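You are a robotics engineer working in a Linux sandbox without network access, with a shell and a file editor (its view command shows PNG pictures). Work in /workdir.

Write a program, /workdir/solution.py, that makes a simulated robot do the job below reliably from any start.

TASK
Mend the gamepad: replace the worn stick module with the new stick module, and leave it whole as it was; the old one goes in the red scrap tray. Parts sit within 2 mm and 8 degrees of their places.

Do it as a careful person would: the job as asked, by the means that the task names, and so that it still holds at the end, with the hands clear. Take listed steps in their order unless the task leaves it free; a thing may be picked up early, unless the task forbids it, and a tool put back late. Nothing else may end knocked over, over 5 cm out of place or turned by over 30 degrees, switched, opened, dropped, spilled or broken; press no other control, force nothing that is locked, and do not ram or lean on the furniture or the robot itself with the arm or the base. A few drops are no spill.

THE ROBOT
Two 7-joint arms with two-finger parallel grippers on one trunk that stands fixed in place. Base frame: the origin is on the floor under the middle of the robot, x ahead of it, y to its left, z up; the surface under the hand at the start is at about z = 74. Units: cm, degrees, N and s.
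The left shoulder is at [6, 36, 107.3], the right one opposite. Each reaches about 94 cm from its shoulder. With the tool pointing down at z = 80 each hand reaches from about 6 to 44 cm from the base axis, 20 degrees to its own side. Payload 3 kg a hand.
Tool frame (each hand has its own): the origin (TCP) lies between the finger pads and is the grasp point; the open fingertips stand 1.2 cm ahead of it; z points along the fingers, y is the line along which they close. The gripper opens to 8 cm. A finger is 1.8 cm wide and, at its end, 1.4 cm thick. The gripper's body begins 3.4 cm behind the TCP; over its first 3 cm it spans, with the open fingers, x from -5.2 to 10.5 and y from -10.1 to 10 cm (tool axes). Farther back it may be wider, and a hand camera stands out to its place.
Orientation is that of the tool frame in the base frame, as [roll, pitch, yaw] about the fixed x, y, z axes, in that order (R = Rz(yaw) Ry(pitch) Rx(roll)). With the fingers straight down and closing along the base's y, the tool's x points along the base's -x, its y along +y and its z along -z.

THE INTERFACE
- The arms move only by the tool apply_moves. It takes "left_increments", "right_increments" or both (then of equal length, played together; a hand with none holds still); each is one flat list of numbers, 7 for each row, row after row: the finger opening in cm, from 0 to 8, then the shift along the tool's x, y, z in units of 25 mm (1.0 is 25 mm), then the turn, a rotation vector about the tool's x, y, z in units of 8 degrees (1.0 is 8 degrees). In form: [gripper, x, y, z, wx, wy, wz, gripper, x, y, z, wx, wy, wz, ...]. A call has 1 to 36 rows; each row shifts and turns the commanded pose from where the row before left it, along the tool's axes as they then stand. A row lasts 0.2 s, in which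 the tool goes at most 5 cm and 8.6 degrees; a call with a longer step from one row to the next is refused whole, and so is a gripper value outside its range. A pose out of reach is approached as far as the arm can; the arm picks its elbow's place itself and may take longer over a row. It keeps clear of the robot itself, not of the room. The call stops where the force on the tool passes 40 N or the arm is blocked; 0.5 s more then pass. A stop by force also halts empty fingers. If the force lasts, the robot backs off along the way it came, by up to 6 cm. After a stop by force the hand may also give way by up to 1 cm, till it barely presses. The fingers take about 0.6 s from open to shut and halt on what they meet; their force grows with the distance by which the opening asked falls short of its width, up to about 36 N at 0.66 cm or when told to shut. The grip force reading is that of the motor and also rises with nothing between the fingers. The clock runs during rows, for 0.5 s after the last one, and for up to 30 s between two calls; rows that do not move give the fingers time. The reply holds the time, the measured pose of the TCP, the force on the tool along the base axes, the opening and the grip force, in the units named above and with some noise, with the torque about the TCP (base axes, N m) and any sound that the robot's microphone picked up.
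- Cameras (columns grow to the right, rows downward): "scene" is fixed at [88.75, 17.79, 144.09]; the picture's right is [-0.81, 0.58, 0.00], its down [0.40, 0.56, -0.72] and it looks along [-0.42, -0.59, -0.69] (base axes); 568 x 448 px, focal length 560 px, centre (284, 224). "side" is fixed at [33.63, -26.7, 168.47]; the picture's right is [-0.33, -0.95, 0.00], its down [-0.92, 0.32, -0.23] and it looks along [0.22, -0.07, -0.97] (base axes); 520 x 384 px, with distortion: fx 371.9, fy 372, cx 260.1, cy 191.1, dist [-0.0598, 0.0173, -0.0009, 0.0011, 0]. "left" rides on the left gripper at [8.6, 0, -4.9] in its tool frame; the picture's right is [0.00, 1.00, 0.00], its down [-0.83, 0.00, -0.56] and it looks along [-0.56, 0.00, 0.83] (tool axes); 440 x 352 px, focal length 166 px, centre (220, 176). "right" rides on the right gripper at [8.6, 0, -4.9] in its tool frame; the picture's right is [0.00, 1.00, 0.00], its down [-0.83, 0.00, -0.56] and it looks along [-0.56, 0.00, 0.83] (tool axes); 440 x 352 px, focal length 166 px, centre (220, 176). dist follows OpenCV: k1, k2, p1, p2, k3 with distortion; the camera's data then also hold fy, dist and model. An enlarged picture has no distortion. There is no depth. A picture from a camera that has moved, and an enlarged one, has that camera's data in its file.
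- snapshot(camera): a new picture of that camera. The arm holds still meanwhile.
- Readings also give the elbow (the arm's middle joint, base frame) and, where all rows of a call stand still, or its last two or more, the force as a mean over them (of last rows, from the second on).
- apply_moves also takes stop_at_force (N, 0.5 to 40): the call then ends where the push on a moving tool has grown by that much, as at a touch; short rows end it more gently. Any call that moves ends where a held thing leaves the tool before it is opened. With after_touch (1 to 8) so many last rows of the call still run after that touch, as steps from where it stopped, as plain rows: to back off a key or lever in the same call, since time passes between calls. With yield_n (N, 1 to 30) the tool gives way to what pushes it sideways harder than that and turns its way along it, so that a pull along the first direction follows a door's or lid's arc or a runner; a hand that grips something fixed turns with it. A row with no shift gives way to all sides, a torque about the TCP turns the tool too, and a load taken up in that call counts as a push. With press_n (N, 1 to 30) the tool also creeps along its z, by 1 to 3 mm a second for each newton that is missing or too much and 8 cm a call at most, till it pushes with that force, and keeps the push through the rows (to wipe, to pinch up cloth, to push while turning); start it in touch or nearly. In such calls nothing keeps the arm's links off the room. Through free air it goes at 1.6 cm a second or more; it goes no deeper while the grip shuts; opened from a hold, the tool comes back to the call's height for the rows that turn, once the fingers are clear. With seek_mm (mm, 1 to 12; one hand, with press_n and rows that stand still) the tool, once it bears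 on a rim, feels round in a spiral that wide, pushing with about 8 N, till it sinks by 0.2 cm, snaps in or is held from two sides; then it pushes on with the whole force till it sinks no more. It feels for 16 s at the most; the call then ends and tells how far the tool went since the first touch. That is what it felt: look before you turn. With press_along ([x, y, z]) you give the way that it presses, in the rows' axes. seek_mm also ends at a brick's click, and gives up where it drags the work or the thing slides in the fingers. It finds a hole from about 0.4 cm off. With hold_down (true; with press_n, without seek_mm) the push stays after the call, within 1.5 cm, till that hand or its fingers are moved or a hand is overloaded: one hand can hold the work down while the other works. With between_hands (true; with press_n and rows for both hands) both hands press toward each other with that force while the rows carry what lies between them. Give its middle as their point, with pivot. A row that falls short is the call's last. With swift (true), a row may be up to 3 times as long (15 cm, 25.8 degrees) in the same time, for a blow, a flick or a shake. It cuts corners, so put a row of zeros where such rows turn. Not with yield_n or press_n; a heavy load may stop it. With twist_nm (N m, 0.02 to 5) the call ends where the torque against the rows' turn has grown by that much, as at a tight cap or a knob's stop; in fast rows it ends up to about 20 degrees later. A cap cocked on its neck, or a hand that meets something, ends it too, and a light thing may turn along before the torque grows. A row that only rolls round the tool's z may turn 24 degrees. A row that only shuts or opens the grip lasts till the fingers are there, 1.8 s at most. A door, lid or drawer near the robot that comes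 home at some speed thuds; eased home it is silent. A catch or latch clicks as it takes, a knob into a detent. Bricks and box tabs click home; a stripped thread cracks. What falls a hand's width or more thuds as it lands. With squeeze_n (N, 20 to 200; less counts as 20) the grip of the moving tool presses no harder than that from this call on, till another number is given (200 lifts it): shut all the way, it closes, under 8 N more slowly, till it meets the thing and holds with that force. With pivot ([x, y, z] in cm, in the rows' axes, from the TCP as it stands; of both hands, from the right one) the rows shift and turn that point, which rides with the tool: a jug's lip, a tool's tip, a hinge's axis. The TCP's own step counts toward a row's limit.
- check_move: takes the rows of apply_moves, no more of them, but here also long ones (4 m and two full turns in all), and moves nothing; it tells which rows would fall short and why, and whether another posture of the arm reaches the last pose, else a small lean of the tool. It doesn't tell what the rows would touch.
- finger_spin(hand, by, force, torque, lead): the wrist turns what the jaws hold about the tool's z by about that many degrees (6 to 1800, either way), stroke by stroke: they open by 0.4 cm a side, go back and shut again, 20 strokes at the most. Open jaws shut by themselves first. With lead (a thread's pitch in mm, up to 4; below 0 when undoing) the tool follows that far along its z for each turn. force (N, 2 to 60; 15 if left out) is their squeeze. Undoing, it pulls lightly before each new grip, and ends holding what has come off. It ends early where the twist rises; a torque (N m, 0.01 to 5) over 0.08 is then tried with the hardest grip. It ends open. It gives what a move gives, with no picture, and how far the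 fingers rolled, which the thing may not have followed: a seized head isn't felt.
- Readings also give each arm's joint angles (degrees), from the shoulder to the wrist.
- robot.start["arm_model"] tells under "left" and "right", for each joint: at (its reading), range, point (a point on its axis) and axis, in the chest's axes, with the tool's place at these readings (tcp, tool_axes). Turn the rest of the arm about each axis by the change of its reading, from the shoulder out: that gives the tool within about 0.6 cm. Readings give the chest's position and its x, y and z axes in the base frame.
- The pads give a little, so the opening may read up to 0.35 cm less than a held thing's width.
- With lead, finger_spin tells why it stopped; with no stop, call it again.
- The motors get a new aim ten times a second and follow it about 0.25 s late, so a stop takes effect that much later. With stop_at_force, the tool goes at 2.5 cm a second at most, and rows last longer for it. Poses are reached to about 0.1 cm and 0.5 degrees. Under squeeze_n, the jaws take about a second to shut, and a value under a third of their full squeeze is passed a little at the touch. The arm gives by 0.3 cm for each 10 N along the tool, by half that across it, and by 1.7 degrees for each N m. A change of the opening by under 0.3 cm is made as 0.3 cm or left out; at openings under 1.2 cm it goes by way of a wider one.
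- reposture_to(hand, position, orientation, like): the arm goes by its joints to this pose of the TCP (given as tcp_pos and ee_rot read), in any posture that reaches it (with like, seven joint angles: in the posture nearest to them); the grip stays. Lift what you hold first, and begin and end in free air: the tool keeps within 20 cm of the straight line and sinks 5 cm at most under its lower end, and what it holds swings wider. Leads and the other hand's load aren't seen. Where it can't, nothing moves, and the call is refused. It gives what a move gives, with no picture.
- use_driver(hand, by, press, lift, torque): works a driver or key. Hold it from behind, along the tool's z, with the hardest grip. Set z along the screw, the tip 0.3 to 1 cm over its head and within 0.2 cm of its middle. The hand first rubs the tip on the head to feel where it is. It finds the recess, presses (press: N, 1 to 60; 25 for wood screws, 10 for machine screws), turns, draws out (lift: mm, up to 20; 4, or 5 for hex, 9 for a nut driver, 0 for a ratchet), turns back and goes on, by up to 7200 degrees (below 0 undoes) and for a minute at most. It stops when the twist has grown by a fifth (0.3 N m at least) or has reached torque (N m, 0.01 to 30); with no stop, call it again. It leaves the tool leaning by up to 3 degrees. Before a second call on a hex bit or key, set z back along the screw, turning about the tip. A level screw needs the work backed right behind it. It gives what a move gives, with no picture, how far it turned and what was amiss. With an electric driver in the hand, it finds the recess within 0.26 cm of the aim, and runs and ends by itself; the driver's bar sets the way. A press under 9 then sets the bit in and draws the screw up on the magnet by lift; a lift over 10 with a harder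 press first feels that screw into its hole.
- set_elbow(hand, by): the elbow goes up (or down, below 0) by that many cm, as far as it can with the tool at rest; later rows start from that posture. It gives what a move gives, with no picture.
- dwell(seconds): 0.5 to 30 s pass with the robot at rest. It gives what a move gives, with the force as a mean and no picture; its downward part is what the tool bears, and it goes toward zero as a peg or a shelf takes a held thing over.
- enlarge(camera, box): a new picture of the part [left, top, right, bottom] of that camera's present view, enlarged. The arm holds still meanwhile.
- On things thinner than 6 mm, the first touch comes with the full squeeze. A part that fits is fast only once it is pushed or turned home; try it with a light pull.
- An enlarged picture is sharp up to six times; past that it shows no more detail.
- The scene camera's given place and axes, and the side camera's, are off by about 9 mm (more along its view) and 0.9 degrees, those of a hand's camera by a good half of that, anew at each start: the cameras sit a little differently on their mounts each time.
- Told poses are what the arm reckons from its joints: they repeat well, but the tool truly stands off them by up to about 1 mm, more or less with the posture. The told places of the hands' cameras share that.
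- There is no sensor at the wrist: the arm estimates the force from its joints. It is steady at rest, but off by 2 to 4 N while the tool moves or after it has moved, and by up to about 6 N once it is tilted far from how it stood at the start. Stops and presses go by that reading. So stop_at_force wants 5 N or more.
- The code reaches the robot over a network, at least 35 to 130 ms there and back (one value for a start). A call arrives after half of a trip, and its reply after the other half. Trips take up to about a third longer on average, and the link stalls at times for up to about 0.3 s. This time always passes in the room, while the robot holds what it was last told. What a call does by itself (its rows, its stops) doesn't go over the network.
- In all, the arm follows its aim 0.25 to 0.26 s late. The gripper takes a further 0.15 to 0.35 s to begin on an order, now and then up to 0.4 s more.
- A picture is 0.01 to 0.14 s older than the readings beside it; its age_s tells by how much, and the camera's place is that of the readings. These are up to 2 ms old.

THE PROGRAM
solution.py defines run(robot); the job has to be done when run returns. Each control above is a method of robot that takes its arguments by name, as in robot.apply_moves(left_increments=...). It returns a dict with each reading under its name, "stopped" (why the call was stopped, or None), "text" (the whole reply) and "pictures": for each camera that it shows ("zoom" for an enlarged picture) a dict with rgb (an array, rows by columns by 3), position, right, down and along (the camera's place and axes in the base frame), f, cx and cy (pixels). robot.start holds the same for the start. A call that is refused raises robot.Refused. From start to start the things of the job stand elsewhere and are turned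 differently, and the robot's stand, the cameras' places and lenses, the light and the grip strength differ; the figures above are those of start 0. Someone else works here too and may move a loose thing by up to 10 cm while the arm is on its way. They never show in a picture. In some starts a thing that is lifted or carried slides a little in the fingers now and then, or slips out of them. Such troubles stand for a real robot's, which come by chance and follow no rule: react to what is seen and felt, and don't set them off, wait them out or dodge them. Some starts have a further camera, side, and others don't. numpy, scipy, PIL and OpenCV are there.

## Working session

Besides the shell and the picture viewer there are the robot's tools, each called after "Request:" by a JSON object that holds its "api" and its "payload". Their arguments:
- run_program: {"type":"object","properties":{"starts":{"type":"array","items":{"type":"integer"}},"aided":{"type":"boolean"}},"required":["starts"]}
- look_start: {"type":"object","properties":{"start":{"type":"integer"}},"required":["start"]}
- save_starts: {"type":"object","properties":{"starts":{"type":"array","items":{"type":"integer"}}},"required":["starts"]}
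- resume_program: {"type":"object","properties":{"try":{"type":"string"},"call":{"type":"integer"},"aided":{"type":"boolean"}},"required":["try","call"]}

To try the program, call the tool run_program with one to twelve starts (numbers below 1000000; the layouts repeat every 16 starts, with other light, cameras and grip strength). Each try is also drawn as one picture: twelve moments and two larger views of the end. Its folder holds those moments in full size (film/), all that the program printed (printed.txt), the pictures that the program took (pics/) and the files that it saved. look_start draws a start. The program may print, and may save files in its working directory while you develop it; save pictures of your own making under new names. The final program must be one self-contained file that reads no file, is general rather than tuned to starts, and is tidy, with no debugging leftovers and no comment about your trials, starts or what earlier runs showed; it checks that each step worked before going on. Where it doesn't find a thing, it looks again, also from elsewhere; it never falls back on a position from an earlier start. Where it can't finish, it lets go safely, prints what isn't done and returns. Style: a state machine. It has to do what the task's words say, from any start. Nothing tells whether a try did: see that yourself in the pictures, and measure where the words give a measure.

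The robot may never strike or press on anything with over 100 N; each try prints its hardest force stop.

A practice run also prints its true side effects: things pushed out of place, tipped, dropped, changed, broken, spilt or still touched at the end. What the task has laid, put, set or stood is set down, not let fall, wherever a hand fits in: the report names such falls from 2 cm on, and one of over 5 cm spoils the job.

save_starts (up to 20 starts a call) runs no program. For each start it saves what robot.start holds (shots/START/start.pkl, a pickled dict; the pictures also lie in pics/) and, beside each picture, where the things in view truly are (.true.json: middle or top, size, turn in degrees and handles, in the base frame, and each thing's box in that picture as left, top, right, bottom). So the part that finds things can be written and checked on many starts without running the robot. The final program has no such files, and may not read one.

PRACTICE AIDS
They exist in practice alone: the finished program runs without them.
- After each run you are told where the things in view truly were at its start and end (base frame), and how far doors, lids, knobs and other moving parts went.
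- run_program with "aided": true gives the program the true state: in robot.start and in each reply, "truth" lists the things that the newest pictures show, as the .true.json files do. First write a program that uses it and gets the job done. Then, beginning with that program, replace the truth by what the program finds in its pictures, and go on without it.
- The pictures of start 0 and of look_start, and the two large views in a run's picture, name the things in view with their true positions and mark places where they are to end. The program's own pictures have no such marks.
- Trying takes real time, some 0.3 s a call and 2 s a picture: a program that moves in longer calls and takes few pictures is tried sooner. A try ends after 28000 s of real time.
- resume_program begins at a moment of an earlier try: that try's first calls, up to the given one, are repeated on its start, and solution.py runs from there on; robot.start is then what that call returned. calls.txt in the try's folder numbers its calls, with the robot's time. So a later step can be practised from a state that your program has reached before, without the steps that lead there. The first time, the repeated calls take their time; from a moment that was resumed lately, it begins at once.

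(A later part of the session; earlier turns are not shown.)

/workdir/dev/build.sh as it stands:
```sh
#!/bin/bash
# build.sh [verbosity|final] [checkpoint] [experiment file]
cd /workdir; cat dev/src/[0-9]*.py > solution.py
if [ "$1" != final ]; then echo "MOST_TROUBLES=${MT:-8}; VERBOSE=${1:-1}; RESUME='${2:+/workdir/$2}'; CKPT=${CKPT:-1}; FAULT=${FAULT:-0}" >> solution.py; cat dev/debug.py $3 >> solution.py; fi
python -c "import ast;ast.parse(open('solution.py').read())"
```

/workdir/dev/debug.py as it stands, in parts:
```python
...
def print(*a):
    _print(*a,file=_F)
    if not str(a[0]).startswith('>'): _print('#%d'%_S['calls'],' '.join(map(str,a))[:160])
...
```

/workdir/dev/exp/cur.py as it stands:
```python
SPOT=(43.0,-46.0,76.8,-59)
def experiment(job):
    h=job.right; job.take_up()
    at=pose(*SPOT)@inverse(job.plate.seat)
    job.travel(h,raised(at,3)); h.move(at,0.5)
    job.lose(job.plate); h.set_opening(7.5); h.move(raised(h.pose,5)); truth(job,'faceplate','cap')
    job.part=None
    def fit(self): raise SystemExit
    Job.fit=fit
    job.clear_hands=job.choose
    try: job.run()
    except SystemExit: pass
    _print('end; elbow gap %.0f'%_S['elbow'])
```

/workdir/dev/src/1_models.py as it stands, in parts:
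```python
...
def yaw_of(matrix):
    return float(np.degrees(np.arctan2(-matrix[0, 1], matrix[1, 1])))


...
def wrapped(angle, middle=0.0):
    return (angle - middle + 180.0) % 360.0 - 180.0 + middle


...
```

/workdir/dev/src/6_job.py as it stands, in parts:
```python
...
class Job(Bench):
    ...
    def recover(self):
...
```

Request:
{"api": "resume_program", "payload": {"try": "081_start97", "call": 478, "aided": true}}

```text
start 97: the program ran to its end; ended at 703 s after 0 calls; force stops 0; side effects: gp cross is still touched; picture: runs/088_start97/film.png
truly, at the start (base frame, cm): gamepad shell middle [57.9, -29.5, 75.9], turned -93.0 degrees; stick module middle [74.2, -14.2, 76.0], turned -85.0 degrees; faceplate middle [59.9, -29.6, 76.8], turned -93.0 degrees; thumb cap middle [59.1, -27.7, 78.1], turned -93.0 degrees; thumb cap middle [58.9, -31.4, 78.1], turned -93.0 degrees; direction disc middle [60.8, -24.8, 77.7], turned -93.0 degrees; red scrap tray top [55.0, -9.5, 74.4], turned 90.0 degrees; blue plug middle [57.4, 2.6, 74.6], turned -90.0 degrees; blue plug middle [57.4, 7.4, 74.6], turned -90.0 degrees; red scrap tray middle [55.0, -9.5, 75.0], turned -90.0 degrees; orange plug middle [57.4, 13.6, 74.5], turned -90.0 degrees; blue lead middle [46.2, 5.0, 74.3]; orange plug middle [57.4, 18.4, 74.5], turned -90.0 degrees; orange lead middle [46.2, 16.0, 74.3]; pink parts holder middle [74.2, -14.2, 74.5], turned -85.0 degrees; green plug middle [57.7, 24.6, 74.6], turned -90.0 degrees
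truly, at the end (base frame, cm): gamepad shell middle [57.6, -29.5, 75.9], turned -93.0 degrees; stick module middle [58.8, -27.7, 76.8], turned -93.0 degrees; stick module middle [58.6, -31.5, 76.8], turned -93.0 degrees; faceplate middle [59.6, -29.6, 76.8], turned -93.0 degrees; thumb cap middle [62.2, -17.3, 74.9], turned -92.0 degrees; thumb cap middle [46.9, -31.5, 74.9], turned -92.0 degrees; direction disc middle [60.5, -24.9, 78.7], turned -93.0 degrees; worn stick module middle [55.1, -9.3, 75.8], turned -124.0 degrees; red scrap tray top [55.0, -9.5, 74.4], turned 90.0 degrees; red scrap tray middle [55.0, -9.5, 75.0], turned -90.0 degrees; pink parts holder middle [74.2, -14.2, 74.5], turned -85.0 degrees; blue plug middle [57.4, 2.6, 74.6], turned -90.0 degrees; gamepad leaflet middle [90.8, -28.9, 87.3], turned -98.0 degrees; blue plug middle [57.4, 7.4, 74.6], turned -90.0 degrees; blue lead middle [46.2, 5.0, 74.3]; green lead middle [46.2, 27.0, 74.3]
['right_tcp_pos: [60.54, -24.86, 79.59]', 'right_ee_rot: [-180.0, -0.4, -93.3]', 'right_force: [2.1, 0.2, -0.5]', 'right_width: 2.3']
```

Request:
{"api": "resume_program", "payload": {"try": "081_start97", "call": 479, "aided": true}}

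```text
start 97: the program ran to its end; ended at 705 s after 0 calls; force stops 0; side effects: gp cross is still touched; picture: runs/089_start97/film.png
truly, at the start (base frame, cm): gamepad shell middle [57.9, -29.5, 75.9], turned -93.0 degrees; stick module middle [74.2, -14.2, 76.0], turned -85.0 degrees; faceplate middle [59.9, -29.6, 76.8], turned -93.0 degrees; thumb cap middle [59.1, -27.7, 78.1], turned -93.0 degrees; thumb cap middle [58.9, -31.4, 78.1], turned -93.0 degrees; direction disc middle [60.8, -24.8, 77.7], turned -93.0 degrees; red scrap tray top [55.0, -9.5, 74.4], turned 90.0 degrees; blue plug middle [57.4, 2.6, 74.6], turned -90.0 degrees; blue plug middle [57.4, 7.4, 74.6], turned -90.0 degrees; red scrap tray middle [55.0, -9.5, 75.0], turned -90.0 degrees; orange plug middle [57.4, 13.6, 74.5], turned -90.0 degrees; blue lead middle [46.2, 5.0, 74.3]; orange plug middle [57.4, 18.4, 74.5], turned -90.0 degrees; orange lead middle [46.2, 16.0, 74.3]; pink parts holder middle [74.2, -14.2, 74.5], turned -85.0 degrees; green plug middle [57.7, 24.6, 74.6], turned -90.0 degrees
truly, at the end (base frame, cm): gamepad shell middle [57.6, -29.5, 75.9], turned -93.0 degrees; stick module middle [58.8, -27.7, 76.8], turned -93.0 degrees; stick module middle [58.6, -31.5, 76.8], turned -93.0 degrees; faceplate middle [59.6, -29.6, 76.8], turned -93.0 degrees; thumb cap middle [62.2, -17.3, 74.9], turned -92.0 degrees; thumb cap middle [46.9, -31.5, 74.9], turned -92.0 degrees; direction disc middle [60.5, -24.9, 77.8], turned -94.0 degrees; worn stick module middle [55.1, -9.3, 75.8], turned -124.0 degrees; red scrap tray top [55.0, -9.5, 74.4], turned 90.0 degrees; red scrap tray middle [55.0, -9.5, 75.0], turned -90.0 degrees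; pink parts holder middle [74.2, -14.2, 74.5], turned -85.0 degrees; blue plug middle [57.4, 2.6, 74.6], turned -90.0 degrees; gamepad leaflet middle [90.8, -28.9, 87.3], turned -98.0 degrees; blue plug middle [57.4, 7.4, 74.6], turned -90.0 degrees; blue lead middle [46.2, 5.0, 74.3]; green lead middle [46.2, 27.0, 74.3]
['right_tcp_pos: [60.53, -24.82, 78.69]', 'right_ee_rot: [179.7, -0.3, -93.6]', 'right_force: [1.3, 0.1, 0.5]', 'right_width: 2.3']
```

Request:
{"api": "resume_program", "payload": {"try": "081_start94", "call": 486, "aided": true}}

```text
start 94: the program ran to its end; ended at 690 s after 0 calls; force stops 0; side effects: gp cross is still touched; picture: runs/090_start94/film.png
truly, at the start (base frame, cm): gamepad shell middle [72.4, -28.4, 75.9], turned -89.0 degrees; stick module middle [63.0, -12.0, 76.0], turned -93.0 degrees; faceplate middle [74.4, -28.4, 76.8], turned -89.0 degrees; thumb cap middle [73.4, -26.5, 78.1], turned -89.0 degrees; thumb cap middle [73.5, -30.3, 78.1], turned -89.0 degrees; direction disc middle [74.9, -23.6, 77.7], turned -89.0 degrees; red scrap tray top [56.4, -23.2, 74.4], turned 159.0 degrees; blue lead middle [46.2, 0.0, 74.3]; orange lead middle [46.2, 11.0, 74.3]; blue plug middle [57.4, 2.4, 74.6], turned -90.0 degrees; orange plug middle [57.4, 8.6, 74.5], turned -90.0 degrees; blue plug middle [57.4, -2.4, 74.6], turned -90.0 degrees; orange plug middle [57.4, 13.4, 74.5], turned -90.0 degrees; green plug middle [57.7, 19.6, 74.6], turned -90.0 degrees; green lead middle [46.2, 22.0, 74.3]; pink parts holder middle [63.0, -12.0, 74.5], turned -93.0 degrees
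truly, at the end (base frame, cm): gamepad shell middle [52.8, -38.2, 75.9], turned -90.0 degrees; stick module middle [53.9, -36.3, 76.8], turned -90.0 degrees; stick module middle [53.9, -40.1, 76.8], turned -90.0 degrees; faceplate middle [54.8, -38.2, 76.8], turned -90.0 degrees; thumb cap middle [46.7, -26.3, 74.9], turned -90.0 degrees; thumb cap middle [42.2, -40.6, 74.9], turned -90.0 degrees; direction disc middle [55.4, -33.5, 78.1], turned -90.0 degrees; worn stick module middle [56.3, -23.2, 75.8], turned -91.0 degrees; red scrap tray top [56.4, -23.2, 74.4], turned 159.0 degrees; red scrap tray middle [56.4, -23.2, 75.0], turned -21.0 degrees; pink parts holder middle [63.0, -12.0, 74.5], turned -93.0 degrees; blue plug middle [57.4, -2.4, 74.6], turned -90.0 degrees; blue lead middle [46.2, 0.0, 74.3]; blue plug middle [57.4, 2.4, 74.6], turned -90.0 degrees; gamepad leaflet middle [92.3, -31.8, 87.3], turned -88.0 degrees; lens brush middle [47.0, 44.0, 78.4], turned -90.0 degrees
['right_tcp_pos: [55.4, -33.41, 78.96]', 'right_ee_rot: [179.9, -1.2, -89.7]', 'right_force: [0.6, -0.4, -0.1]', 'right_width: 2.31']
```

Request:
{"api": "resume_program", "payload": {"try": "081_start97", "call": 480, "aided": true}}

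```text
start 97: the program ran to its end; ended at 708 s after 0 calls; force stops 0; side effects: gp cross is still touched; picture: runs/091_start97/film.png
truly, at the start (base frame, cm): gamepad shell middle [57.9, -29.5, 75.9], turned -93.0 degrees; stick module middle [74.2, -14.2, 76.0], turned -85.0 degrees; faceplate middle [59.9, -29.6, 76.8], turned -93.0 degrees; thumb cap middle [59.1, -27.7, 78.1], turned -93.0 degrees; thumb cap middle [58.9, -31.4, 78.1], turned -93.0 degrees; direction disc middle [60.8, -24.8, 77.7], turned -93.0 degrees; red scrap tray top [55.0, -9.5, 74.4], turned 90.0 degrees; blue plug middle [57.4, 2.6, 74.6], turned -90.0 degrees; blue plug middle [57.4, 7.4, 74.6], turned -90.0 degrees; red scrap tray middle [55.0, -9.5, 75.0], turned -90.0 degrees; orange plug middle [57.4, 13.6, 74.5], turned -90.0 degrees; blue lead middle [46.2, 5.0, 74.3]; orange plug middle [57.4, 18.4, 74.5], turned -90.0 degrees; orange lead middle [46.2, 16.0, 74.3]; pink parts holder middle [74.2, -14.2, 74.5], turned -85.0 degrees; green plug middle [57.7, 24.6, 74.6], turned -90.0 degrees
truly, at the end (base frame, cm): gamepad shell middle [57.6, -29.5, 75.9], turned -93.0 degrees; stick module middle [58.8, -27.7, 76.8], turned -93.0 degrees; stick module middle [58.6, -31.5, 76.8], turned -93.0 degrees; faceplate middle [59.6, -29.6, 76.9], turned -93.0 degrees; thumb cap middle [62.2, -17.3, 74.9], turned -92.0 degrees; thumb cap middle [46.9, -31.5, 74.9], turned -92.0 degrees; direction disc middle [60.5, -24.9, 77.7], turned -94.0 degrees; worn stick module middle [55.1, -9.3, 75.8], turned -124.0 degrees; red scrap tray top [55.0, -9.5, 74.4], turned 90.0 degrees; red scrap tray middle [55.0, -9.5, 75.0], turned -90.0 degrees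; pink parts holder middle [74.2, -14.2, 74.5], turned -85.0 degrees; blue plug middle [57.4, 2.6, 74.6], turned -90.0 degrees; gamepad leaflet middle [90.8, -28.9, 87.3], turned -98.0 degrees; blue plug middle [57.4, 7.4, 74.6], turned -90.0 degrees; blue lead middle [46.2, 5.0, 74.3]; green lead middle [46.2, 27.0, 74.3]
['right_tcp_pos: [60.53, -24.82, 78.55]', 'right_ee_rot: [179.9, -0.2, -93.7]', 'right_force: [-5.6, -1.6, 18.5]', 'right_width: 2.3']
```

```bash
cd /workdir && cat > solution.py <<'E'
def run(robot):
    def show(tag):
        r=robot.snapshot(camera='right')
        print(tag,[(t.get('centre'),t.get('yaw'),t.get('tilt')) for t in r.get('truth',[]) if 'disc' in t['name']])
    show('start')
    for k in range(5):
        r=robot.dwell(seconds=0.5)
        show((r['clock'],r['right_tcp_pos'],r['right_width'],r['right_force'],r['right_finger_force'],[l for l in r['text'].split('\n') if l.startswith('heard')]))
E
```

```text
(no output)
```

Request:
{"api": "resume_program", "payload": {"try": "081_start94", "call": 486, "aided": true}}

```text
start 94: the program ran to its end; ended at 696 s after 11 calls; force stops 0; side effects: gp cross is still touched; picture: runs/092_start94/film.png
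truly, at the start (base frame, cm): gamepad shell middle [72.4, -28.4, 75.9], turned -89.0 degrees; stick module middle [63.0, -12.0, 76.0], turned -93.0 degrees; faceplate middle [74.4, -28.4, 76.8], turned -89.0 degrees; thumb cap middle [73.4, -26.5, 78.1], turned -89.0 degrees; thumb cap middle [73.5, -30.3, 78.1], turned -89.0 degrees; direction disc middle [74.9, -23.6, 77.7], turned -89.0 degrees; red scrap tray top [56.4, -23.2, 74.4], turned 159.0 degrees; blue lead middle [46.2, 0.0, 74.3]; orange lead middle [46.2, 11.0, 74.3]; blue plug middle [57.4, 2.4, 74.6], turned -90.0 degrees; orange plug middle [57.4, 8.6, 74.5], turned -90.0 degrees; blue plug middle [57.4, -2.4, 74.6], turned -90.0 degrees; orange plug middle [57.4, 13.4, 74.5], turned -90.0 degrees; green plug middle [57.7, 19.6, 74.6], turned -90.0 degrees; green lead middle [46.2, 22.0, 74.3]; pink parts holder middle [63.0, -12.0, 74.5], turned -93.0 degrees
truly, at the end (base frame, cm): gamepad shell middle [52.8, -38.3, 75.9], turned -90.0 degrees; stick module middle [53.9, -36.3, 76.8], turned -90.0 degrees; stick module middle [53.9, -40.1, 76.8], turned -90.0 degrees; faceplate middle [54.8, -38.2, 76.8], turned -90.0 degrees; thumb cap middle [46.7, -26.3, 74.9], turned -90.0 degrees; thumb cap middle [42.2, -40.6, 74.9], turned -90.0 degrees; direction disc middle [55.4, -33.5, 78.1], turned -90.0 degrees; worn stick module middle [56.3, -23.2, 75.8], turned -91.0 degrees; red scrap tray top [56.4, -23.2, 74.4], turned 159.0 degrees; red scrap tray middle [56.4, -23.2, 75.0], turned -21.0 degrees; pink parts holder middle [63.0, -12.0, 74.5], turned -93.0 degrees; blue plug middle [57.4, -2.4, 74.6], turned -90.0 degrees; blue lead middle [46.2, 0.0, 74.3]; gamepad leaflet middle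 [92.3, -31.8, 87.3], turned -88.0 degrees; blue plug middle [57.4, 2.4, 74.6], turned -90.0 degrees; lens brush middle [47.0, 44.0, 78.4], turned -90.0 degrees
start [([55.4, -33.5, 78.1], -90.0, 1)]
(691.5, [55.39, -33.46, 79.0], 2.31, [0.6, 1.4, 0.8], 32.7, []) [([55.4, -33.5, 78.1], -90.0, 1)]
(692.6, [55.41, -33.47, 79.02], 2.31, [0.6, 1.2, 1.0], 33.3, []) [([55.4, -33.5, 78.1], -90.0, 1)]
(693.7, [55.41, -33.47, 79.02], 2.31, [0.5, 0.9, 1.3], 33.0, []) [([55.4, -33.5, 78.1], -90.0, 1)]
(694.8, [55.4, -33.47, 79.02], 2.31, [0.7, 1.0, 1.1], 32.8, []) [([55.4, -33.5, 78.1], -90.0, 1)]
(695.9, [55.4, -33.47, 79.02], 2.31, [0.6, 0.9, 1.0], 32.8, []) [([55.4, -33.5, 78.1], -90.0, 1)]
```

Request:
{"api": "resume_program", "payload": {"try": "081_start97", "call": 480, "aided": true}}

```text
start 97: the program ran to its end; ended at 714 s after 11 calls; force stops 0; side effects: gp cross is still touched; picture: runs/093_start97/film.png
truly, at the start (base frame, cm): gamepad shell middle [57.9, -29.5, 75.9], turned -93.0 degrees; stick module middle [74.2, -14.2, 76.0], turned -85.0 degrees; faceplate middle [59.9, -29.6, 76.8], turned -93.0 degrees; thumb cap middle [59.1, -27.7, 78.1], turned -93.0 degrees; thumb cap middle [58.9, -31.4, 78.1], turned -93.0 degrees; direction disc middle [60.8, -24.8, 77.7], turned -93.0 degrees; red scrap tray top [55.0, -9.5, 74.4], turned 90.0 degrees; blue plug middle [57.4, 2.6, 74.6], turned -90.0 degrees; blue plug middle [57.4, 7.4, 74.6], turned -90.0 degrees; red scrap tray middle [55.0, -9.5, 75.0], turned -90.0 degrees; orange plug middle [57.4, 13.6, 74.5], turned -90.0 degrees; blue lead middle [46.2, 5.0, 74.3]; orange plug middle [57.4, 18.4, 74.5], turned -90.0 degrees; orange lead middle [46.2, 16.0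, 74.3]; pink parts holder middle [74.2, -14.2, 74.5], turned -85.0 degrees; green plug middle [57.7, 24.6, 74.6], turned -90.0 degrees
truly, at the end (base frame, cm): gamepad shell middle [57.7, -29.5, 75.9], turned -93.0 degrees; stick module middle [58.9, -27.7, 76.8], turned -94.0 degrees; stick module middle [58.6, -31.5, 76.8], turned -93.0 degrees; faceplate middle [59.6, -29.6, 76.9], turned -93.0 degrees; thumb cap middle [62.2, -17.3, 74.9], turned -92.0 degrees; thumb cap middle [46.9, -31.5, 74.9], turned -92.0 degrees; direction disc middle [60.5, -24.9, 77.7], turned -94.0 degrees; worn stick module middle [55.1, -9.3, 75.8], turned -124.0 degrees; red scrap tray top [55.0, -9.5, 74.4], turned 90.0 degrees; red scrap tray middle [55.0, -9.5, 75.0], turned -90.0 degrees; pink parts holder middle [74.2, -14.2, 74.5], turned -85.0 degrees; blue plug middle [57.4, 2.6, 74.6], turned -90.0 degrees; gamepad leaflet middle [90.8, -28.9, 87.3], turned -98.0 degrees; blue plug middle [57.4, 7.4, 74.6], turned -90.0 degrees; blue lead middle [46.2, 5.0, 74.3]; green lead middle [46.2, 27.0, 74.3]
start [([60.5, -24.9, 77.7], -94.0, 0)]
(709.0, [60.53, -24.82, 78.55], 2.3, [-5.4, -1.5, 18.6], 37.9, []) [([60.5, -24.9, 77.7], -94.0, 0)]
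(710.2, [60.54, -24.82, 78.55], 2.3, [-5.2, -1.5, 18.5], 37.7, []) [([60.5, -24.9, 77.7], -94.0, 0)]
(711.4, [60.54, -24.82, 78.55], 2.3, [-5.1, -1.4, 18.5], 37.7, []) [([60.5, -24.9, 77.7], -94.0, 0)]
(712.6, [60.54, -24.82, 78.55], 2.3, [-4.9, -1.5, 18.5], 37.8, []) [([60.5, -24.9, 77.7], -94.0, 0)]
(713.8, [60.55, -24.82, 78.55], 2.3, [-4.8, -1.5, 18.5], 37.5, []) [([60.5, -24.9, 77.7], -94.0, 0)]
```

Request:
{"api": "resume_program", "payload": {"try": "081_start94", "call": 487, "aided": true}}

```text
start 94: the program ran to its end; ended at 697 s after 11 calls; force stops 0; side effects: gp cross is still touched; picture: runs/094_start94/film.png
truly, at the start (base frame, cm): gamepad shell middle [72.4, -28.4, 75.9], turned -89.0 degrees; stick module middle [63.0, -12.0, 76.0], turned -93.0 degrees; faceplate middle [74.4, -28.4, 76.8], turned -89.0 degrees; thumb cap middle [73.4, -26.5, 78.1], turned -89.0 degrees; thumb cap middle [73.5, -30.3, 78.1], turned -89.0 degrees; direction disc middle [74.9, -23.6, 77.7], turned -89.0 degrees; red scrap tray top [56.4, -23.2, 74.4], turned 159.0 degrees; blue lead middle [46.2, 0.0, 74.3]; orange lead middle [46.2, 11.0, 74.3]; blue plug middle [57.4, 2.4, 74.6], turned -90.0 degrees; orange plug middle [57.4, 8.6, 74.5], turned -90.0 degrees; blue plug middle [57.4, -2.4, 74.6], turned -90.0 degrees; orange plug middle [57.4, 13.4, 74.5], turned -90.0 degrees; green plug middle [57.7, 19.6, 74.6], turned -90.0 degrees; green lead middle [46.2, 22.0, 74.3]; pink parts holder middle [63.0, -12.0, 74.5], turned -93.0 degrees
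truly, at the end (base frame, cm): gamepad shell middle [52.8, -38.3, 75.9], turned -90.0 degrees; stick module middle [53.9, -36.3, 76.8], turned -90.0 degrees; stick module middle [53.9, -40.1, 76.8], turned -90.0 degrees; faceplate middle [54.8, -38.2, 76.8], turned -90.0 degrees; thumb cap middle [46.7, -26.3, 74.9], turned -90.0 degrees; thumb cap middle [42.2, -40.6, 74.9], turned -90.0 degrees; direction disc middle [55.4, -33.5, 78.1], turned -90.0 degrees; worn stick module middle [56.3, -23.2, 75.8], turned -91.0 degrees; red scrap tray top [56.4, -23.2, 74.4], turned 159.0 degrees; red scrap tray middle [56.4, -23.2, 75.0], turned -21.0 degrees; pink parts holder middle [63.0, -12.0, 74.5], turned -93.0 degrees; blue plug middle [57.4, -2.4, 74.6], turned -90.0 degrees; blue lead middle [46.2, 0.0, 74.3]; gamepad leaflet middle [92.3, -31.8, 87.3], turned -88.0 degrees; blue plug middle [57.4, 2.4, 74.6], turned -90.0 degrees; lens brush middle [47.0, 44.0, 78.4], turned -90.0 degrees
start [([55.4, -33.5, 78.1], -90.0, 1)]
(692.5, [55.39, -33.46, 79.03], 2.31, [0.5, 1.0, 0.9], 32.8, []) [([55.4, -33.5, 78.1], -90.0, 1)]
(693.6, [55.39, -33.46, 79.03], 2.31, [0.5, 1.1, 1.1], 32.8, []) [([55.4, -33.5, 78.1], -90.0, 1)]
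(694.7, [55.38, -33.46, 79.03], 2.31, [0.5, 0.9, 1.1], 33.0, []) [([55.4, -33.5, 78.1], -90.0, 1)]
(695.9, [55.38, -33.46, 79.03], 2.31, [0.6, 0.9, 1.3], 33.0, []) [([55.4, -33.5, 78.1], -90.0, 1)]
(697.0, [55.38, -33.46, 79.03], 2.31, [0.7, 0.9, 1.2], 33.1, []) [([55.4, -33.5, 78.1], -90.0, 1)]
```

Request:
{"api": "resume_program", "payload": {"try": "081_start97", "call": 481, "aided": true}}

```text
start 97: the program ran to its end; ended at 717 s after 11 calls; force stops 0; side effects: none; picture: runs/095_start97/film.png
truly, at the start (base frame, cm): gamepad shell middle [57.9, -29.5, 75.9], turned -93.0 degrees; stick module middle [74.2, -14.2, 76.0], turned -85.0 degrees; faceplate middle [59.9, -29.6, 76.8], turned -93.0 degrees; thumb cap middle [59.1, -27.7, 78.1], turned -93.0 degrees; thumb cap middle [58.9, -31.4, 78.1], turned -93.0 degrees; direction disc middle [60.8, -24.8, 77.7], turned -93.0 degrees; red scrap tray top [55.0, -9.5, 74.4], turned 90.0 degrees; blue plug middle [57.4, 2.6, 74.6], turned -90.0 degrees; blue plug middle [57.4, 7.4, 74.6], turned -90.0 degrees; red scrap tray middle [55.0, -9.5, 75.0], turned -90.0 degrees; orange plug middle [57.4, 13.6, 74.5], turned -90.0 degrees; blue lead middle [46.2, 5.0, 74.3]; orange plug middle [57.4, 18.4, 74.5], turned -90.0 degrees; orange lead middle [46.2, 16.0, 74.3]; pink parts holder middle [74.2, -14.2, 74.5], turned -85.0 degrees; green plug middle [57.7, 24.6, 74.6], turned -90.0 degrees
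truly, at the end (base frame, cm): gamepad shell middle [57.6, -29.5, 75.9], turned -93.0 degrees; stick module middle [58.8, -27.7, 76.8], turned -93.0 degrees; stick module middle [58.6, -31.5, 76.8], turned -93.0 degrees; faceplate middle [59.6, -29.6, 76.8], turned -93.0 degrees; thumb cap middle [62.2, -17.3, 74.9], turned -92.0 degrees; thumb cap middle [46.9, -31.5, 74.9], turned -92.0 degrees; direction disc middle [60.5, -24.9, 77.7], turned -94.0 degrees; worn stick module middle [55.1, -9.3, 75.8], turned -124.0 degrees; red scrap tray top [55.0, -9.5, 74.4], turned 90.0 degrees; red scrap tray middle [55.0, -9.5, 75.0], turned -90.0 degrees; pink parts holder middle [74.2, -14.2, 74.5], turned -85.0 degrees; blue plug middle [57.4, 2.6, 74.6], turned -90.0 degrees; gamepad leaflet middle [90.8, -28.9, 87.3], turned -98.0 degrees; blue plug middle [57.4, 7.4, 74.6], turned -90.0 degrees; blue lead middle [46.2, 5.0, 74.3]; green lead middle [46.2, 27.0, 74.3]
start [([60.5, -24.9, 77.7], -94.0, 0)]
(712.2, [60.52, -24.83, 78.55], 3.7, [1.7, 0.0, -0.1], 0.0, []) [([60.5, -24.9, 77.7], -94.0, 0)]
(713.5, [60.52, -24.83, 78.55], 3.7, [1.7, 0.1, -0.1], 0.1, []) [([60.5, -24.9, 77.7], -94.0, 0)]
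(714.7, [60.52, -24.83, 78.55], 3.7, [1.7, 0.0, -0.1], 0.1, []) [([60.5, -24.9, 77.7], -94.0, 0)]
(715.9, [60.52, -24.83, 78.55], 3.7, [1.6, 0.1, -0.2], 0.0, []) [([60.5, -24.9, 77.7], -94.0, 0)]
(717.1, [60.52, -24.83, 78.55], 3.7, [1.7, 0.1, -0.1], 0.1, []) [([60.5, -24.9, 77.7], -94.0, 0)]
```

Request:
{"api": "resume_program", "payload": {"try": "081_start94", "call": 488, "aided": true}}

```text
start 94: the program ran to its end; ended at 697 s after 11 calls; force stops 0; side effects: gp cross is still touched; picture: runs/096_start94/film.png
truly, at the start (base frame, cm): gamepad shell middle [72.4, -28.4, 75.9], turned -89.0 degrees; stick module middle [63.0, -12.0, 76.0], turned -93.0 degrees; faceplate middle [74.4, -28.4, 76.8], turned -89.0 degrees; thumb cap middle [73.4, -26.5, 78.1], turned -89.0 degrees; thumb cap middle [73.5, -30.3, 78.1], turned -89.0 degrees; direction disc middle [74.9, -23.6, 77.7], turned -89.0 degrees; red scrap tray top [56.4, -23.2, 74.4], turned 159.0 degrees; blue lead middle [46.2, 0.0, 74.3]; orange lead middle [46.2, 11.0, 74.3]; blue plug middle [57.4, 2.4, 74.6], turned -90.0 degrees; orange plug middle [57.4, 8.6, 74.5], turned -90.0 degrees; blue plug middle [57.4, -2.4, 74.6], turned -90.0 degrees; orange plug middle [57.4, 13.4, 74.5], turned -90.0 degrees; green plug middle [57.7, 19.6, 74.6], turned -90.0 degrees; green lead middle [46.2, 22.0, 74.3]; pink parts holder middle [63.0, -12.0, 74.5], turned -93.0 degrees
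truly, at the end (base frame, cm): gamepad shell middle [52.8, -38.3, 75.9], turned -90.0 degrees; stick module middle [53.9, -36.3, 76.8], turned -90.0 degrees; stick module middle [53.9, -40.1, 76.8], turned -90.0 degrees; faceplate middle [54.8, -38.2, 76.8], turned -90.0 degrees; thumb cap middle [46.7, -26.3, 74.9], turned -90.0 degrees; thumb cap middle [42.2, -40.6, 74.9], turned -90.0 degrees; direction disc middle [55.4, -33.5, 78.1], turned -114.0 degrees; worn stick module middle [56.3, -23.2, 75.8], turned -91.0 degrees; red scrap tray top [56.4, -23.2, 74.4], turned 159.0 degrees; red scrap tray middle [56.4, -23.2, 75.0], turned -21.0 degrees; pink parts holder middle [63.0, -12.0, 74.5], turned -93.0 degrees; blue plug middle [57.4, -2.4, 74.6], turned -90.0 degrees; blue lead middle [46.2, 0.0, 74.3]; gamepad leaflet middle [92.3, -31.8, 87.3], turned -88.0 degrees; blue plug middle [57.4, 2.4, 74.6], turned -90.0 degrees; lens brush middle [47.0, 44.0, 78.4], turned -90.0 degrees
start [([55.4, -33.5, 78.1], -114.0, 1)]
(692.6, [55.38, -33.47, 79.02], 2.3, [0.5, 1.0, 1.0], 33.1, []) [([55.4, -33.5, 78.1], -114.0, 1)]
(693.7, [55.38, -33.47, 79.02], 2.3, [0.4, 0.8, 1.1], 32.8, []) [([55.4, -33.5, 78.1], -114.0, 1)]
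(694.8, [55.38, -33.47, 79.02], 2.3, [0.6, 0.9, 1.0], 33.0, []) [([55.4, -33.5, 78.1], -114.0, 1)]
(695.9, [55.38, -33.47, 79.02], 2.3, [0.4, 0.8, 1.2], 32.8, []) [([55.4, -33.5, 78.1], -114.0, 1)]
(697.0, [55.38, -33.47, 79.02], 2.3, [0.4, 0.8, 1.1], 33.2, []) [([55.4, -33.5, 78.1], -114.0, 1)]
```

Request:
{"api": "resume_program", "payload": {"try": "081_start97", "call": 485, "aided": true}}

```text
start 97: the program ran to its end; ended at 721 s after 11 calls; force stops 0; side effects: none; picture: runs/097_start97/film.png
truly, at the start (base frame, cm): gamepad shell middle [57.9, -29.5, 75.9], turned -93.0 degrees; stick module middle [74.2, -14.2, 76.0], turned -85.0 degrees; faceplate middle [59.9, -29.6, 76.8], turned -93.0 degrees; thumb cap middle [59.1, -27.7, 78.1], turned -93.0 degrees; thumb cap middle [58.9, -31.4, 78.1], turned -93.0 degrees; direction disc middle [60.8, -24.8, 77.7], turned -93.0 degrees; red scrap tray top [55.0, -9.5, 74.4], turned 90.0 degrees; blue plug middle [57.4, 2.6, 74.6], turned -90.0 degrees; blue plug middle [57.4, 7.4, 74.6], turned -90.0 degrees; red scrap tray middle [55.0, -9.5, 75.0], turned -90.0 degrees; orange plug middle [57.4, 13.6, 74.5], turned -90.0 degrees; blue lead middle [46.2, 5.0, 74.3]; orange plug middle [57.4, 18.4, 74.5], turned -90.0 degrees; orange lead middle [46.2, 16.0, 74.3]; pink parts holder middle [74.2, -14.2, 74.5], turned -85.0 degrees; green plug middle [57.7, 24.6, 74.6], turned -90.0 degrees
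truly, at the end (base frame, cm): gamepad shell middle [57.6, -29.5, 75.9], turned -93.0 degrees; stick module middle [58.8, -27.7, 76.8], turned -93.0 degrees; stick module middle [58.6, -31.5, 76.8], turned -93.0 degrees; faceplate middle [59.6, -29.6, 76.8], turned -93.0 degrees; thumb cap middle [62.2, -17.3, 74.9], turned -92.0 degrees; thumb cap middle [46.9, -31.5, 74.9], turned -92.0 degrees; direction disc middle [60.5, -24.9, 77.7], turned -94.0 degrees; worn stick module middle [55.1, -9.3, 75.8], turned -124.0 degrees; red scrap tray top [55.0, -9.5, 74.4], turned 90.0 degrees; red scrap tray middle [55.0, -9.5, 75.0], turned -90.0 degrees; pink parts holder middle [74.2, -14.2, 74.5], turned -85.0 degrees; blue plug middle [57.4, 2.6, 74.6], turned -90.0 degrees; gamepad leaflet middle [90.8, -28.9, 87.3], turned -98.0 degrees; blue plug middle [57.4, 7.4, 74.6], turned -90.0 degrees; blue lead middle [46.2, 5.0, 74.3]; green lead middle [46.2, 27.0, 74.3]
start [([60.5, -24.9, 77.7], -94.0, 0)]
(715.6, [60.47, -24.85, 82.04], 3.7, [1.1, 0.2, 0.0], 0.0, []) [([60.5, -24.9, 77.7], -94.0, 0)]
(716.9, [60.47, -24.85, 82.04], 3.7, [1.2, 0.3, 0.1], 0.1, []) [([60.5, -24.9, 77.7], -94.0, 0)]
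(718.1, [60.47, -24.85, 82.04], 3.7, [1.2, 0.2, 0.0], 0.0, []) [([60.5, -24.9, 77.7], -94.0, 0)]
(719.3, [60.47, -24.85, 82.04], 3.7, [1.2, 0.2, 0.1], 0.1, []) [([60.5, -24.9, 77.7], -94.0, 0)]
(720.5, [60.47, -24.85, 82.04], 3.7, [1.2, 0.2, 0.1], 0.1, []) [([60.5, -24.9, 77.7], -94.0, 0)]
```

```bash
cd /workdir && grep -n "^> " runs/082_start94/log.txt | cut -c1-60 | sed -n 1,60p | tr '\n' ';'; ls runs/082_start94/*.pkl | tr '\n' ' '; cat > dev/exp/e40.py <<'E'
def experiment(job):
    disc=job.covers[2]
    def off():
        t=[t for t in _S['truth'] if 'disc' in t['name']]
        return '%.0f'%wrapped(t[0]['yaw']-yaw_of(disc.pose)) if t else '-'
    seen=[]
    pic=job.link.picture
    def picture(control,**k):
        r=pic(control,**k); seen.append(off()); return r
    job.link.picture=picture
    global CKPT; CKPT=0
    for k in range(CYCLES):
        job.part=disc; seen.clear()
        try:
            for st in (job.take_off,job.park,job.take_up,job.fit):
                seen.append(st.__name__); st()
        except Trouble as t:
            print('trouble',t); break
        print(k,' '.join(seen))
E
```

```text
4:> survey  #3 t5 elb 99;9:> feel_table  #13 t15 elb 99;18:> calibrate  #21 t34 elb 23;43:> choose  #51 t70 elb 23;49:> move_pad right cap #58 t81 elb 23;71:> choose right cap #81 t116 elb 23;82:> take_off right cap #93 t131 elb 23;102:> park right cap #113 t159 elb 22;110:> choose right cap #122 t173 elb 21;118:> take_off left cap #131 t185 elb 21;137:> park left cap #150 t212 elb 21;145:> choose left cap #159 t225 elb 21;151:> take_off direction disc #166 t234 elb 21;180:> park direction disc #195 t283 elb 21;189:> choose direction disc #205 t298 elb 21;197:> take_off faceplate #214 t309 elb 21;231:> park faceplate #248 t363 elb 20;243:> choose faceplate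 #257 t376 elb 20;249:> tell_worn  #264 t385 elb 20;256:> choose  #271 t393 elb 20;261:> take_off worn module #277 t400 elb 20;295:> scrap worn module #311 t457 elb 20;315:> choose worn module #332 t484 elb 20;323:> take_up new module #341 t494 elb 20;338:> park new module #356 t516 elb 20;351:> choose new module #370 t535 elb 20;358:> take_up new module #378 t545 elb 20;373:> fit new module #393 t567 elb 20;389:> choose new module #411 t601 elb 20;395:> take_up faceplate #418 t610 elb 20;410:> fit faceplate #433 t631 elb 20;426:> choose faceplate #451 t655 elb 20;432:> take_up direction disc #458 t663 elb 20;447:> fit direction disc #473 t684 elb 20;464:> choose direction disc #491 t706 elb 20;470:> take_up left cap #498 t714 elb 20;487:> fit left cap #515 t737 elb 20;504:> choose left cap #533 t759 elb 20;511:> take_up right cap #541 t769 elb 20;529:> fit right cap #559 t796 elb 20;546:> choose right cap #577 t819 elb 20;552:> return_pad right cap #584 t828 elb 20;580:> choose right cap #613 t868 elb 20;589:> inspect right cap #623 t881 elb 20;600:> withdraw right cap #635 t895 elb 20;runs/082_start94/ck_021.pkl runs/082_start94/ck_051.pkl runs/082_start94/ck_058.pkl runs/082_start94/ck_081.pkl runs/082_start94/ck_093.pkl runs/082_start94/ck_113.pkl runs/082_start94/ck_122.pkl runs/082_start94/ck_131.pkl runs/082_start94/ck_150.pkl runs/082_start94/ck_159.pkl runs/082_start94/ck_166.pkl runs/082_start94/ck_195.pkl runs/082_start94/ck_205.pkl runs/082_start94/ck_214.pkl runs/082_start94/ck_248.pkl runs/082_start94/ck_257.pkl runs/082_start94/ck_264.pkl runs/082_start94/ck_271.pkl runs/082_start94/ck_277.pkl runs/082_start94/ck_311.pkl runs/082_start94/ck_332.pkl runs/082_start94/ck_341.pkl runs/082_start94/ck_356.pkl runs/082_start94/ck_370.pkl runs/082_start94/ck_378.pkl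 runs/082_start94/ck_393.pkl runs/082_start94/ck_411.pkl runs/082_start94/ck_418.pkl runs/082_start94/ck_433.pkl runs/082_start94/ck_451.pkl runs/082_start94/ck_458.pkl runs/082_start94/ck_473.pkl runs/082_start94/ck_491.pkl runs/082_start94/ck_498.pkl runs/082_start94/ck_515.pkl runs/082_start94/ck_533.pkl runs/082_start94/ck_541.pkl runs/082_start94/ck_559.pkl runs/082_start94/ck_577.pkl runs/082_start94/ck_584.pkl runs/082_start94/ck_613.pkl runs/082_start94/ck_623.pkl runs/082_start94/ck_635.pkl 
```

```bash
cd /workdir && (echo "CYCLES=20"; cat dev/exp/e40.py) > dev/exp/cur.py; dev/build.sh 2 runs/082_start94/ck_166.pkl dev/exp/cur.py
```

```text
(no output)
```

Request:
{"api": "resume_program", "payload": {"try": "082_start94", "call": 166, "aided": true}}

```text
start 94: the program ran to its end; ended at 380 s after 102 calls; force stops 0; side effects: gp shell is still touched; gp cross is still touched; picture: runs/098_start94/film.png
truly, at the start (base frame, cm): gamepad shell middle [72.4, -28.4, 75.9], turned -89.0 degrees; stick module middle [63.0, -12.0, 76.0], turned -93.0 degrees; faceplate middle [74.4, -28.4, 76.8], turned -89.0 degrees; thumb cap middle [73.4, -26.5, 78.1], turned -89.0 degrees; thumb cap middle [73.5, -30.3, 78.1], turned -89.0 degrees; direction disc middle [74.9, -23.6, 77.7], turned -89.0 degrees; red scrap tray top [56.4, -23.2, 74.4], turned 159.0 degrees; blue lead middle [46.2, 0.0, 74.3]; orange lead middle [46.2, 11.0, 74.3]; blue plug middle [57.4, 2.4, 74.6], turned -90.0 degrees; orange plug middle [57.4, 8.6, 74.5], turned -90.0 degrees; blue plug middle [57.4, -2.4, 74.6], turned -90.0 degrees; orange plug middle [57.4, 13.4, 74.5], turned -90.0 degrees; green plug middle [57.7, 19.6, 74.6], turned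 -90.0 degrees; green lead middle [46.2, 22.0, 74.3]; pink parts holder middle [63.0, -12.0, 74.5], turned -93.0 degrees
truly, at the end (base frame, cm): gamepad shell middle [53.1, -38.7, 76.0], turned -90.0 degrees; stick module middle [63.0, -12.0, 76.0], turned -93.0 degrees; stick module middle [54.2, -40.6, 76.9], turned -90.0 degrees; faceplate middle [55.1, -38.7, 77.0], turned -90.0 degrees; thumb cap middle [46.6, -26.3, 74.9], turned -91.0 degrees; thumb cap middle [42.0, -40.4, 74.9], turned -91.0 degrees; direction disc middle [55.7, -33.9, 77.8], turned -92.0 degrees; worn stick module middle [54.2, -36.8, 76.9], turned -90.0 degrees; red scrap tray top [56.4, -23.2, 74.4], turned 159.0 degrees; red scrap tray middle [56.4, -23.2, 75.0], turned -21.0 degrees; pink parts holder middle [63.0, -12.0, 74.5], turned -93.0 degrees; blue plug middle [57.4, -2.4, 74.6], turned -90.0 degrees; blue lead middle [46.2, 0.0, 74.3]; gamepad leaflet middle [92.3, -31.8, 87.3], turned -88.0 degrees; blue plug middle [57.4, 2.4, 74.6], turned -90.0 degrees; orange plug middle [57.4, 8.6, 74.5], turned -90.0 degrees
#246 0 take_off -0 park -0 -1 take_up -1 fit -1 -1 -1
#268 trouble the direction disc did not come off
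```

```bash
cd /workdir && cut -c1-200 runs/098_start94/log.txt | sed -e 's/ E \[[^]]*\] \[[^]]*\]//' | awk 'NR<=32 || NR>=72' | tail -70
```

```text
> take_off direction disc #166 t234 elb 99
   #167 r [59.74, -17.8, 107.99] [-179.7, -24.8, -90.3] F [1.4, -1.1, -0.9] w 4.0 {} 
   #168 r [58.93, -20.6, 105.0] [-179.7, -16.4, -82.6] F [0.8, 0.7, -1.0] w 4.0 {} 
   #169 r [58.07, -24.53, 101.23] [-179.7, -5.9, -73.7] F [-1.1, -0.7, -1.5] w 4.0 {} 
   REPOST [ 15 -34 139] [ 24   1 -10 126  -7  52 -88]
   #171 r [57.32, -27.29, 98.16] [-179.7, 2.2, -65.8] F [0.2, -0.3, -1.7] w 4.0 {} 
   REPOST [ 15 -34 139] [  21    2  -12  130    4   48 -107]
   #173 r [56.34, -30.94, 94.33] [-179.8, 12.7, -56.0] F [-1.3, -0.7, -2.1] w 4.0 {} 
   REPOST [ 18 -35 138] [   8    6   -5  130   15   51 -131]
   #175 r [55.62, -33.77, 91.27] [-179.9, 21.0, -48.6] F [-1.9, 0.8, -1.9] w 4.0 {} 
   #176 r [55.64, -33.91, 82.28] [179.9, 21.1, -48.7] F [-1.0, -0.8, -1.6] w 4.0 {} 
   f15 fit gamepad (54.93 -38.69 74.01 y-90.8 t0.0) d [ 0.01 -0.03  0.  ] [ 0.   0.  -0.1] direc 0.95 gamep 0.85 facep 0.99 all 0.97 T[-0. -0.  1.] y-91.0 t0 
   #179 r [55.63, -33.89, 81.58] [-180.0, 20.9, -48.7] F [-0.7, 0.8, -1.4] w 4.0 {} 
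   #180 r [55.56, -33.89, 81.58] [-180.0, 20.9, -48.7] F [-2.2, -0.4, -1.3] w 4.0 {} 
   #181 r [55.59, -33.89, 81.55] [-179.9, 21.6, -48.7] F [-1.4, -0.3, -1.5] w 4.0 {} 
   #182 r [55.66, -33.94, 81.67] [-180.0, 20.9, -49.2] F [-3.0, -0.7, -1.6] w 4.0 {} 
   #183 r [55.57, -33.93, 81.55] [180.0, 20.9, -48.7] F [-1.3, 0.0, -1.2] w 4.0 {} 
   #184 r [55.57, -33.87, 81.62] [180.0, 20.9, -48.7] F [-0.9, -0.6, -0.8] w 4.0 {} 
   #185 r [55.58, -33.87, 78.76] [180.0, 20.9, -48.7] F [-0.8, 0.1, 0.2] w 4.0 {} 
   #186 r [55.58, -33.87, 78.76] [-179.9, 20.9, -48.7] F [-1.1, 0.0, 0.1] w 2.27 {} 
   #187 l [40.72, -28.42, 92.15] [-173.4, 26.7, 125.3] F [-0.8, -0.7, 1.6] w 8.0 {} 
   #188 l [44.16, -33.52, 81.65] [-173.1, 27.0, 125.4] F [0.5, 0.0, 1.3] w 8.0 {} 
   #189 l [45.02, -35.08, 79.05] [-173.1, 27.0, 125.4] F [-1.7, 1.6, 1.9] w 8.0 {} 
   #190 l [45.08, -35.17, 78.04] [-174.0, 26.9, 124.9] F [0.2, 0.2, 2.1] w 8.0 {} stopped in row 17 (left hand): TOUCH
   #191 l [45.04, -35.22, 77.86] [-175.8, 27.1, 124.6] F [-8.8, 8.9, 25.4] w 7.96 {'press_n': 26.0} 
   #192 r [55.59, -33.83, 79.67] [-179.9, 20.9, -48.7] F [-0.8, 0.1, -2.1] w 2.27 {} heard: pop
   #193 r [55.52, -33.93, 79.7] [-179.9, 20.9, -48.7] F [-1.2, 0.2, -1.8] w 2.27 {} 
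   #194 l [45.11, -35.09, 78.19] [-172.1, 26.6, 125.2] F [-3.1, 2.4, 11.5] w 7.97 {} 
   #195 l [45.04, -35.09, 78.32] [-172.0, 26.6, 125.3] F [-0.3, -0.4, 1.0] w 8.0 {} 
   #196 l [45.09, -35.16, 79.12] [-173.2, 26.9, 125.2] F [-0.1, 0.3, -0.8] w 8.0 {} 
   #197 l [44.16, -33.51, 81.62] [-173.1, 27.0, 125.3] F [-0.7, -1.2, 1.1] w 8.0 {} 
   #198 l [40.66, -28.44, 92.16] [-173.5, 27.0, 125.6] F [0.2, -0.8, 1.0] w 8.0 {} 
   #239 r [55.64, -33.94, 79.61] [179.9, -0.4, -90.7] F [0.0, -0.8, -1.3] w 2.31 {} 
   #240 r [55.66, -33.85, 78.68] [-179.6, -0.4, -90.7] F [-3.1, -1.3, 4.0] w 2.31 {} 
   #241 r [55.65, -33.87, 78.54] [-179.5, -0.4, -90.7] F [-8.2, -1.5, 18.8] w 2.31 {'press_n': 20.0} heard: snap
   #242 r [55.65, -33.87, 78.54] [-179.6, -0.5, -90.7] F [-1.5, -1.2, -1.1] w 3.71 {} 
   #243 r [55.62, -33.86, 81.22] [-179.6, -0.5, -90.7] F [-1.3, -0.6, -2.2] w 3.71 {} 
   #244 r [55.65, -33.92, 82.04] [-179.6, -0.5, -90.7] F [-1.0, -0.9, -2.7] w 3.71 {} 
   f21 fit gamepad (54.96 -38.69 74.01 y-91.0 t0.0) d [0.   0.01 0.  ] [ 0.  0. -0.] direc 1.00 gamep 1.00 facep 1.00 all 1.00 T[-0.1 -0.   1. ] y-91.0 t0 
0 take_off -0 park -0 -1 take_up -1 fit -1 -1 -1
> take_off direction disc #246 t344 elb 23
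   #247 r [55.65, -33.91, 82.05] [-179.6, -0.5, -90.7] F [-0.8, -0.9, -2.6] w 4.0 {} 
   #248 r [55.68, -33.98, 82.09] [-179.7, 6.6, -77.7] F [-0.3, -0.8, -2.5] w 4.0 {} 
   #249 r [55.64, -33.83, 82.29] [-179.9, 14.0, -62.1] F [0.0, -0.7, -1.3] w 4.0 {} 
   #250 r [55.68, -33.88, 82.26] [179.9, 21.3, -49.1] F [-0.2, -0.7, -2.1] w 4.0 {} 
   REPOST [ 26 -35 133] [   5   23   -6  126   24   48 -151]
   f22 fit gamepad (54.97 -38.68 74.01 y-91.0 t0.0) d [-0.    0.01  0.  ] [0. 0. 0.] direc 0.95 gamep 0.92 facep 0.99 all 0.98 T[-0.1 -0.   1. ] y-91.0 t0 
   #254 r [55.68, -33.94, 81.62] [179.9, 21.2, -49.2] F [-1.0, -0.1, -1.2] w 4.0 {} 
   #255 r [55.58, -33.84, 81.52] [-179.7, 20.9, -48.6] F [-1.8, -0.1, -1.7] w 4.0 {} 
   #256 r [55.68, -33.96, 81.7] [179.9, 21.2, -48.7] F [-1.3, -0.1, -1.1] w 4.0 {} 
   #257 r [55.7, -33.85, 81.52] [179.8, 20.8, -49.2] F [-0.4, -0.3, -1.0] w 4.0 {} 
   #258 r [55.59, -33.92, 81.62] [179.8, 20.8, -49.2] F [-0.6, -0.4, -1.2] w 4.0 {} 
   #259 r [55.65, -33.89, 81.59] [-179.7, 21.2, -49.0] F [-1.5, 0.1, -1.6] w 4.0 {} 
   #260 r [55.63, -33.9, 78.77] [-179.8, 21.2, -48.5] F [-2.7, -0.3, -1.2] w 4.0 {} 
   #261 r [55.62, -33.86, 78.77] [179.9, 20.9, -48.7] F [-2.6, -0.9, -1.3] w 2.27 {} 
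   #262 l [40.93, -28.32, 92.15] [-173.2, 26.4, 125.1] F [-0.9, 1.5, 1.1] w 8.0 {} 
   #263 l [44.06, -33.55, 81.69] [-173.2, 27.2, 125.0] F [-0.8, -0.9, 1.9] w 8.0 {} 
   #264 l [45.14, -35.1, 79.02] [-173.5, 26.8, 125.2] F [0.1, 0.3, 2.4] w 8.0 {} 
   #265 l [45.2, -35.12, 78.08] [-173.6, 26.8, 125.2] F [-1.7, 0.9, 3.8] w 8.0 {} stopped in row 14 (left hand): TOUCH
   #266 l [45.19, -35.21, 77.88] [-175.6, 27.3, 125.0] F [-9.2, 7.6, 24.8] w 7.97 {'press_n': 26.0} 
   #267 r [55.52, -33.88, 79.3] [-179.9, 20.9, -48.6] F [-2.5, -2.6, -14.1] w 2.27 {} 
   #268 r [55.72, -33.87, 78.96] [179.7, 20.8, -48.8] F [0.5, -1.4, -7.1] w 2.27 {} 
trouble the direction disc did not come off
```

```bash
cd /workdir && python - <<'E'
s=open('dev/exp/e40.py').read()
s=s.replace("print('trouble',t); break","print('trouble',t); job.recover()\n            if not disc.fast: break")
open('dev/exp/e40.py','w').write(s)
E
(echo "CYCLES=24"; cat dev/exp/e40.py) > dev/exp/cur.py; dev/build.sh 2 runs/082_start94/ck_166.pkl dev/exp/cur.py
```

```text
(no output)
```

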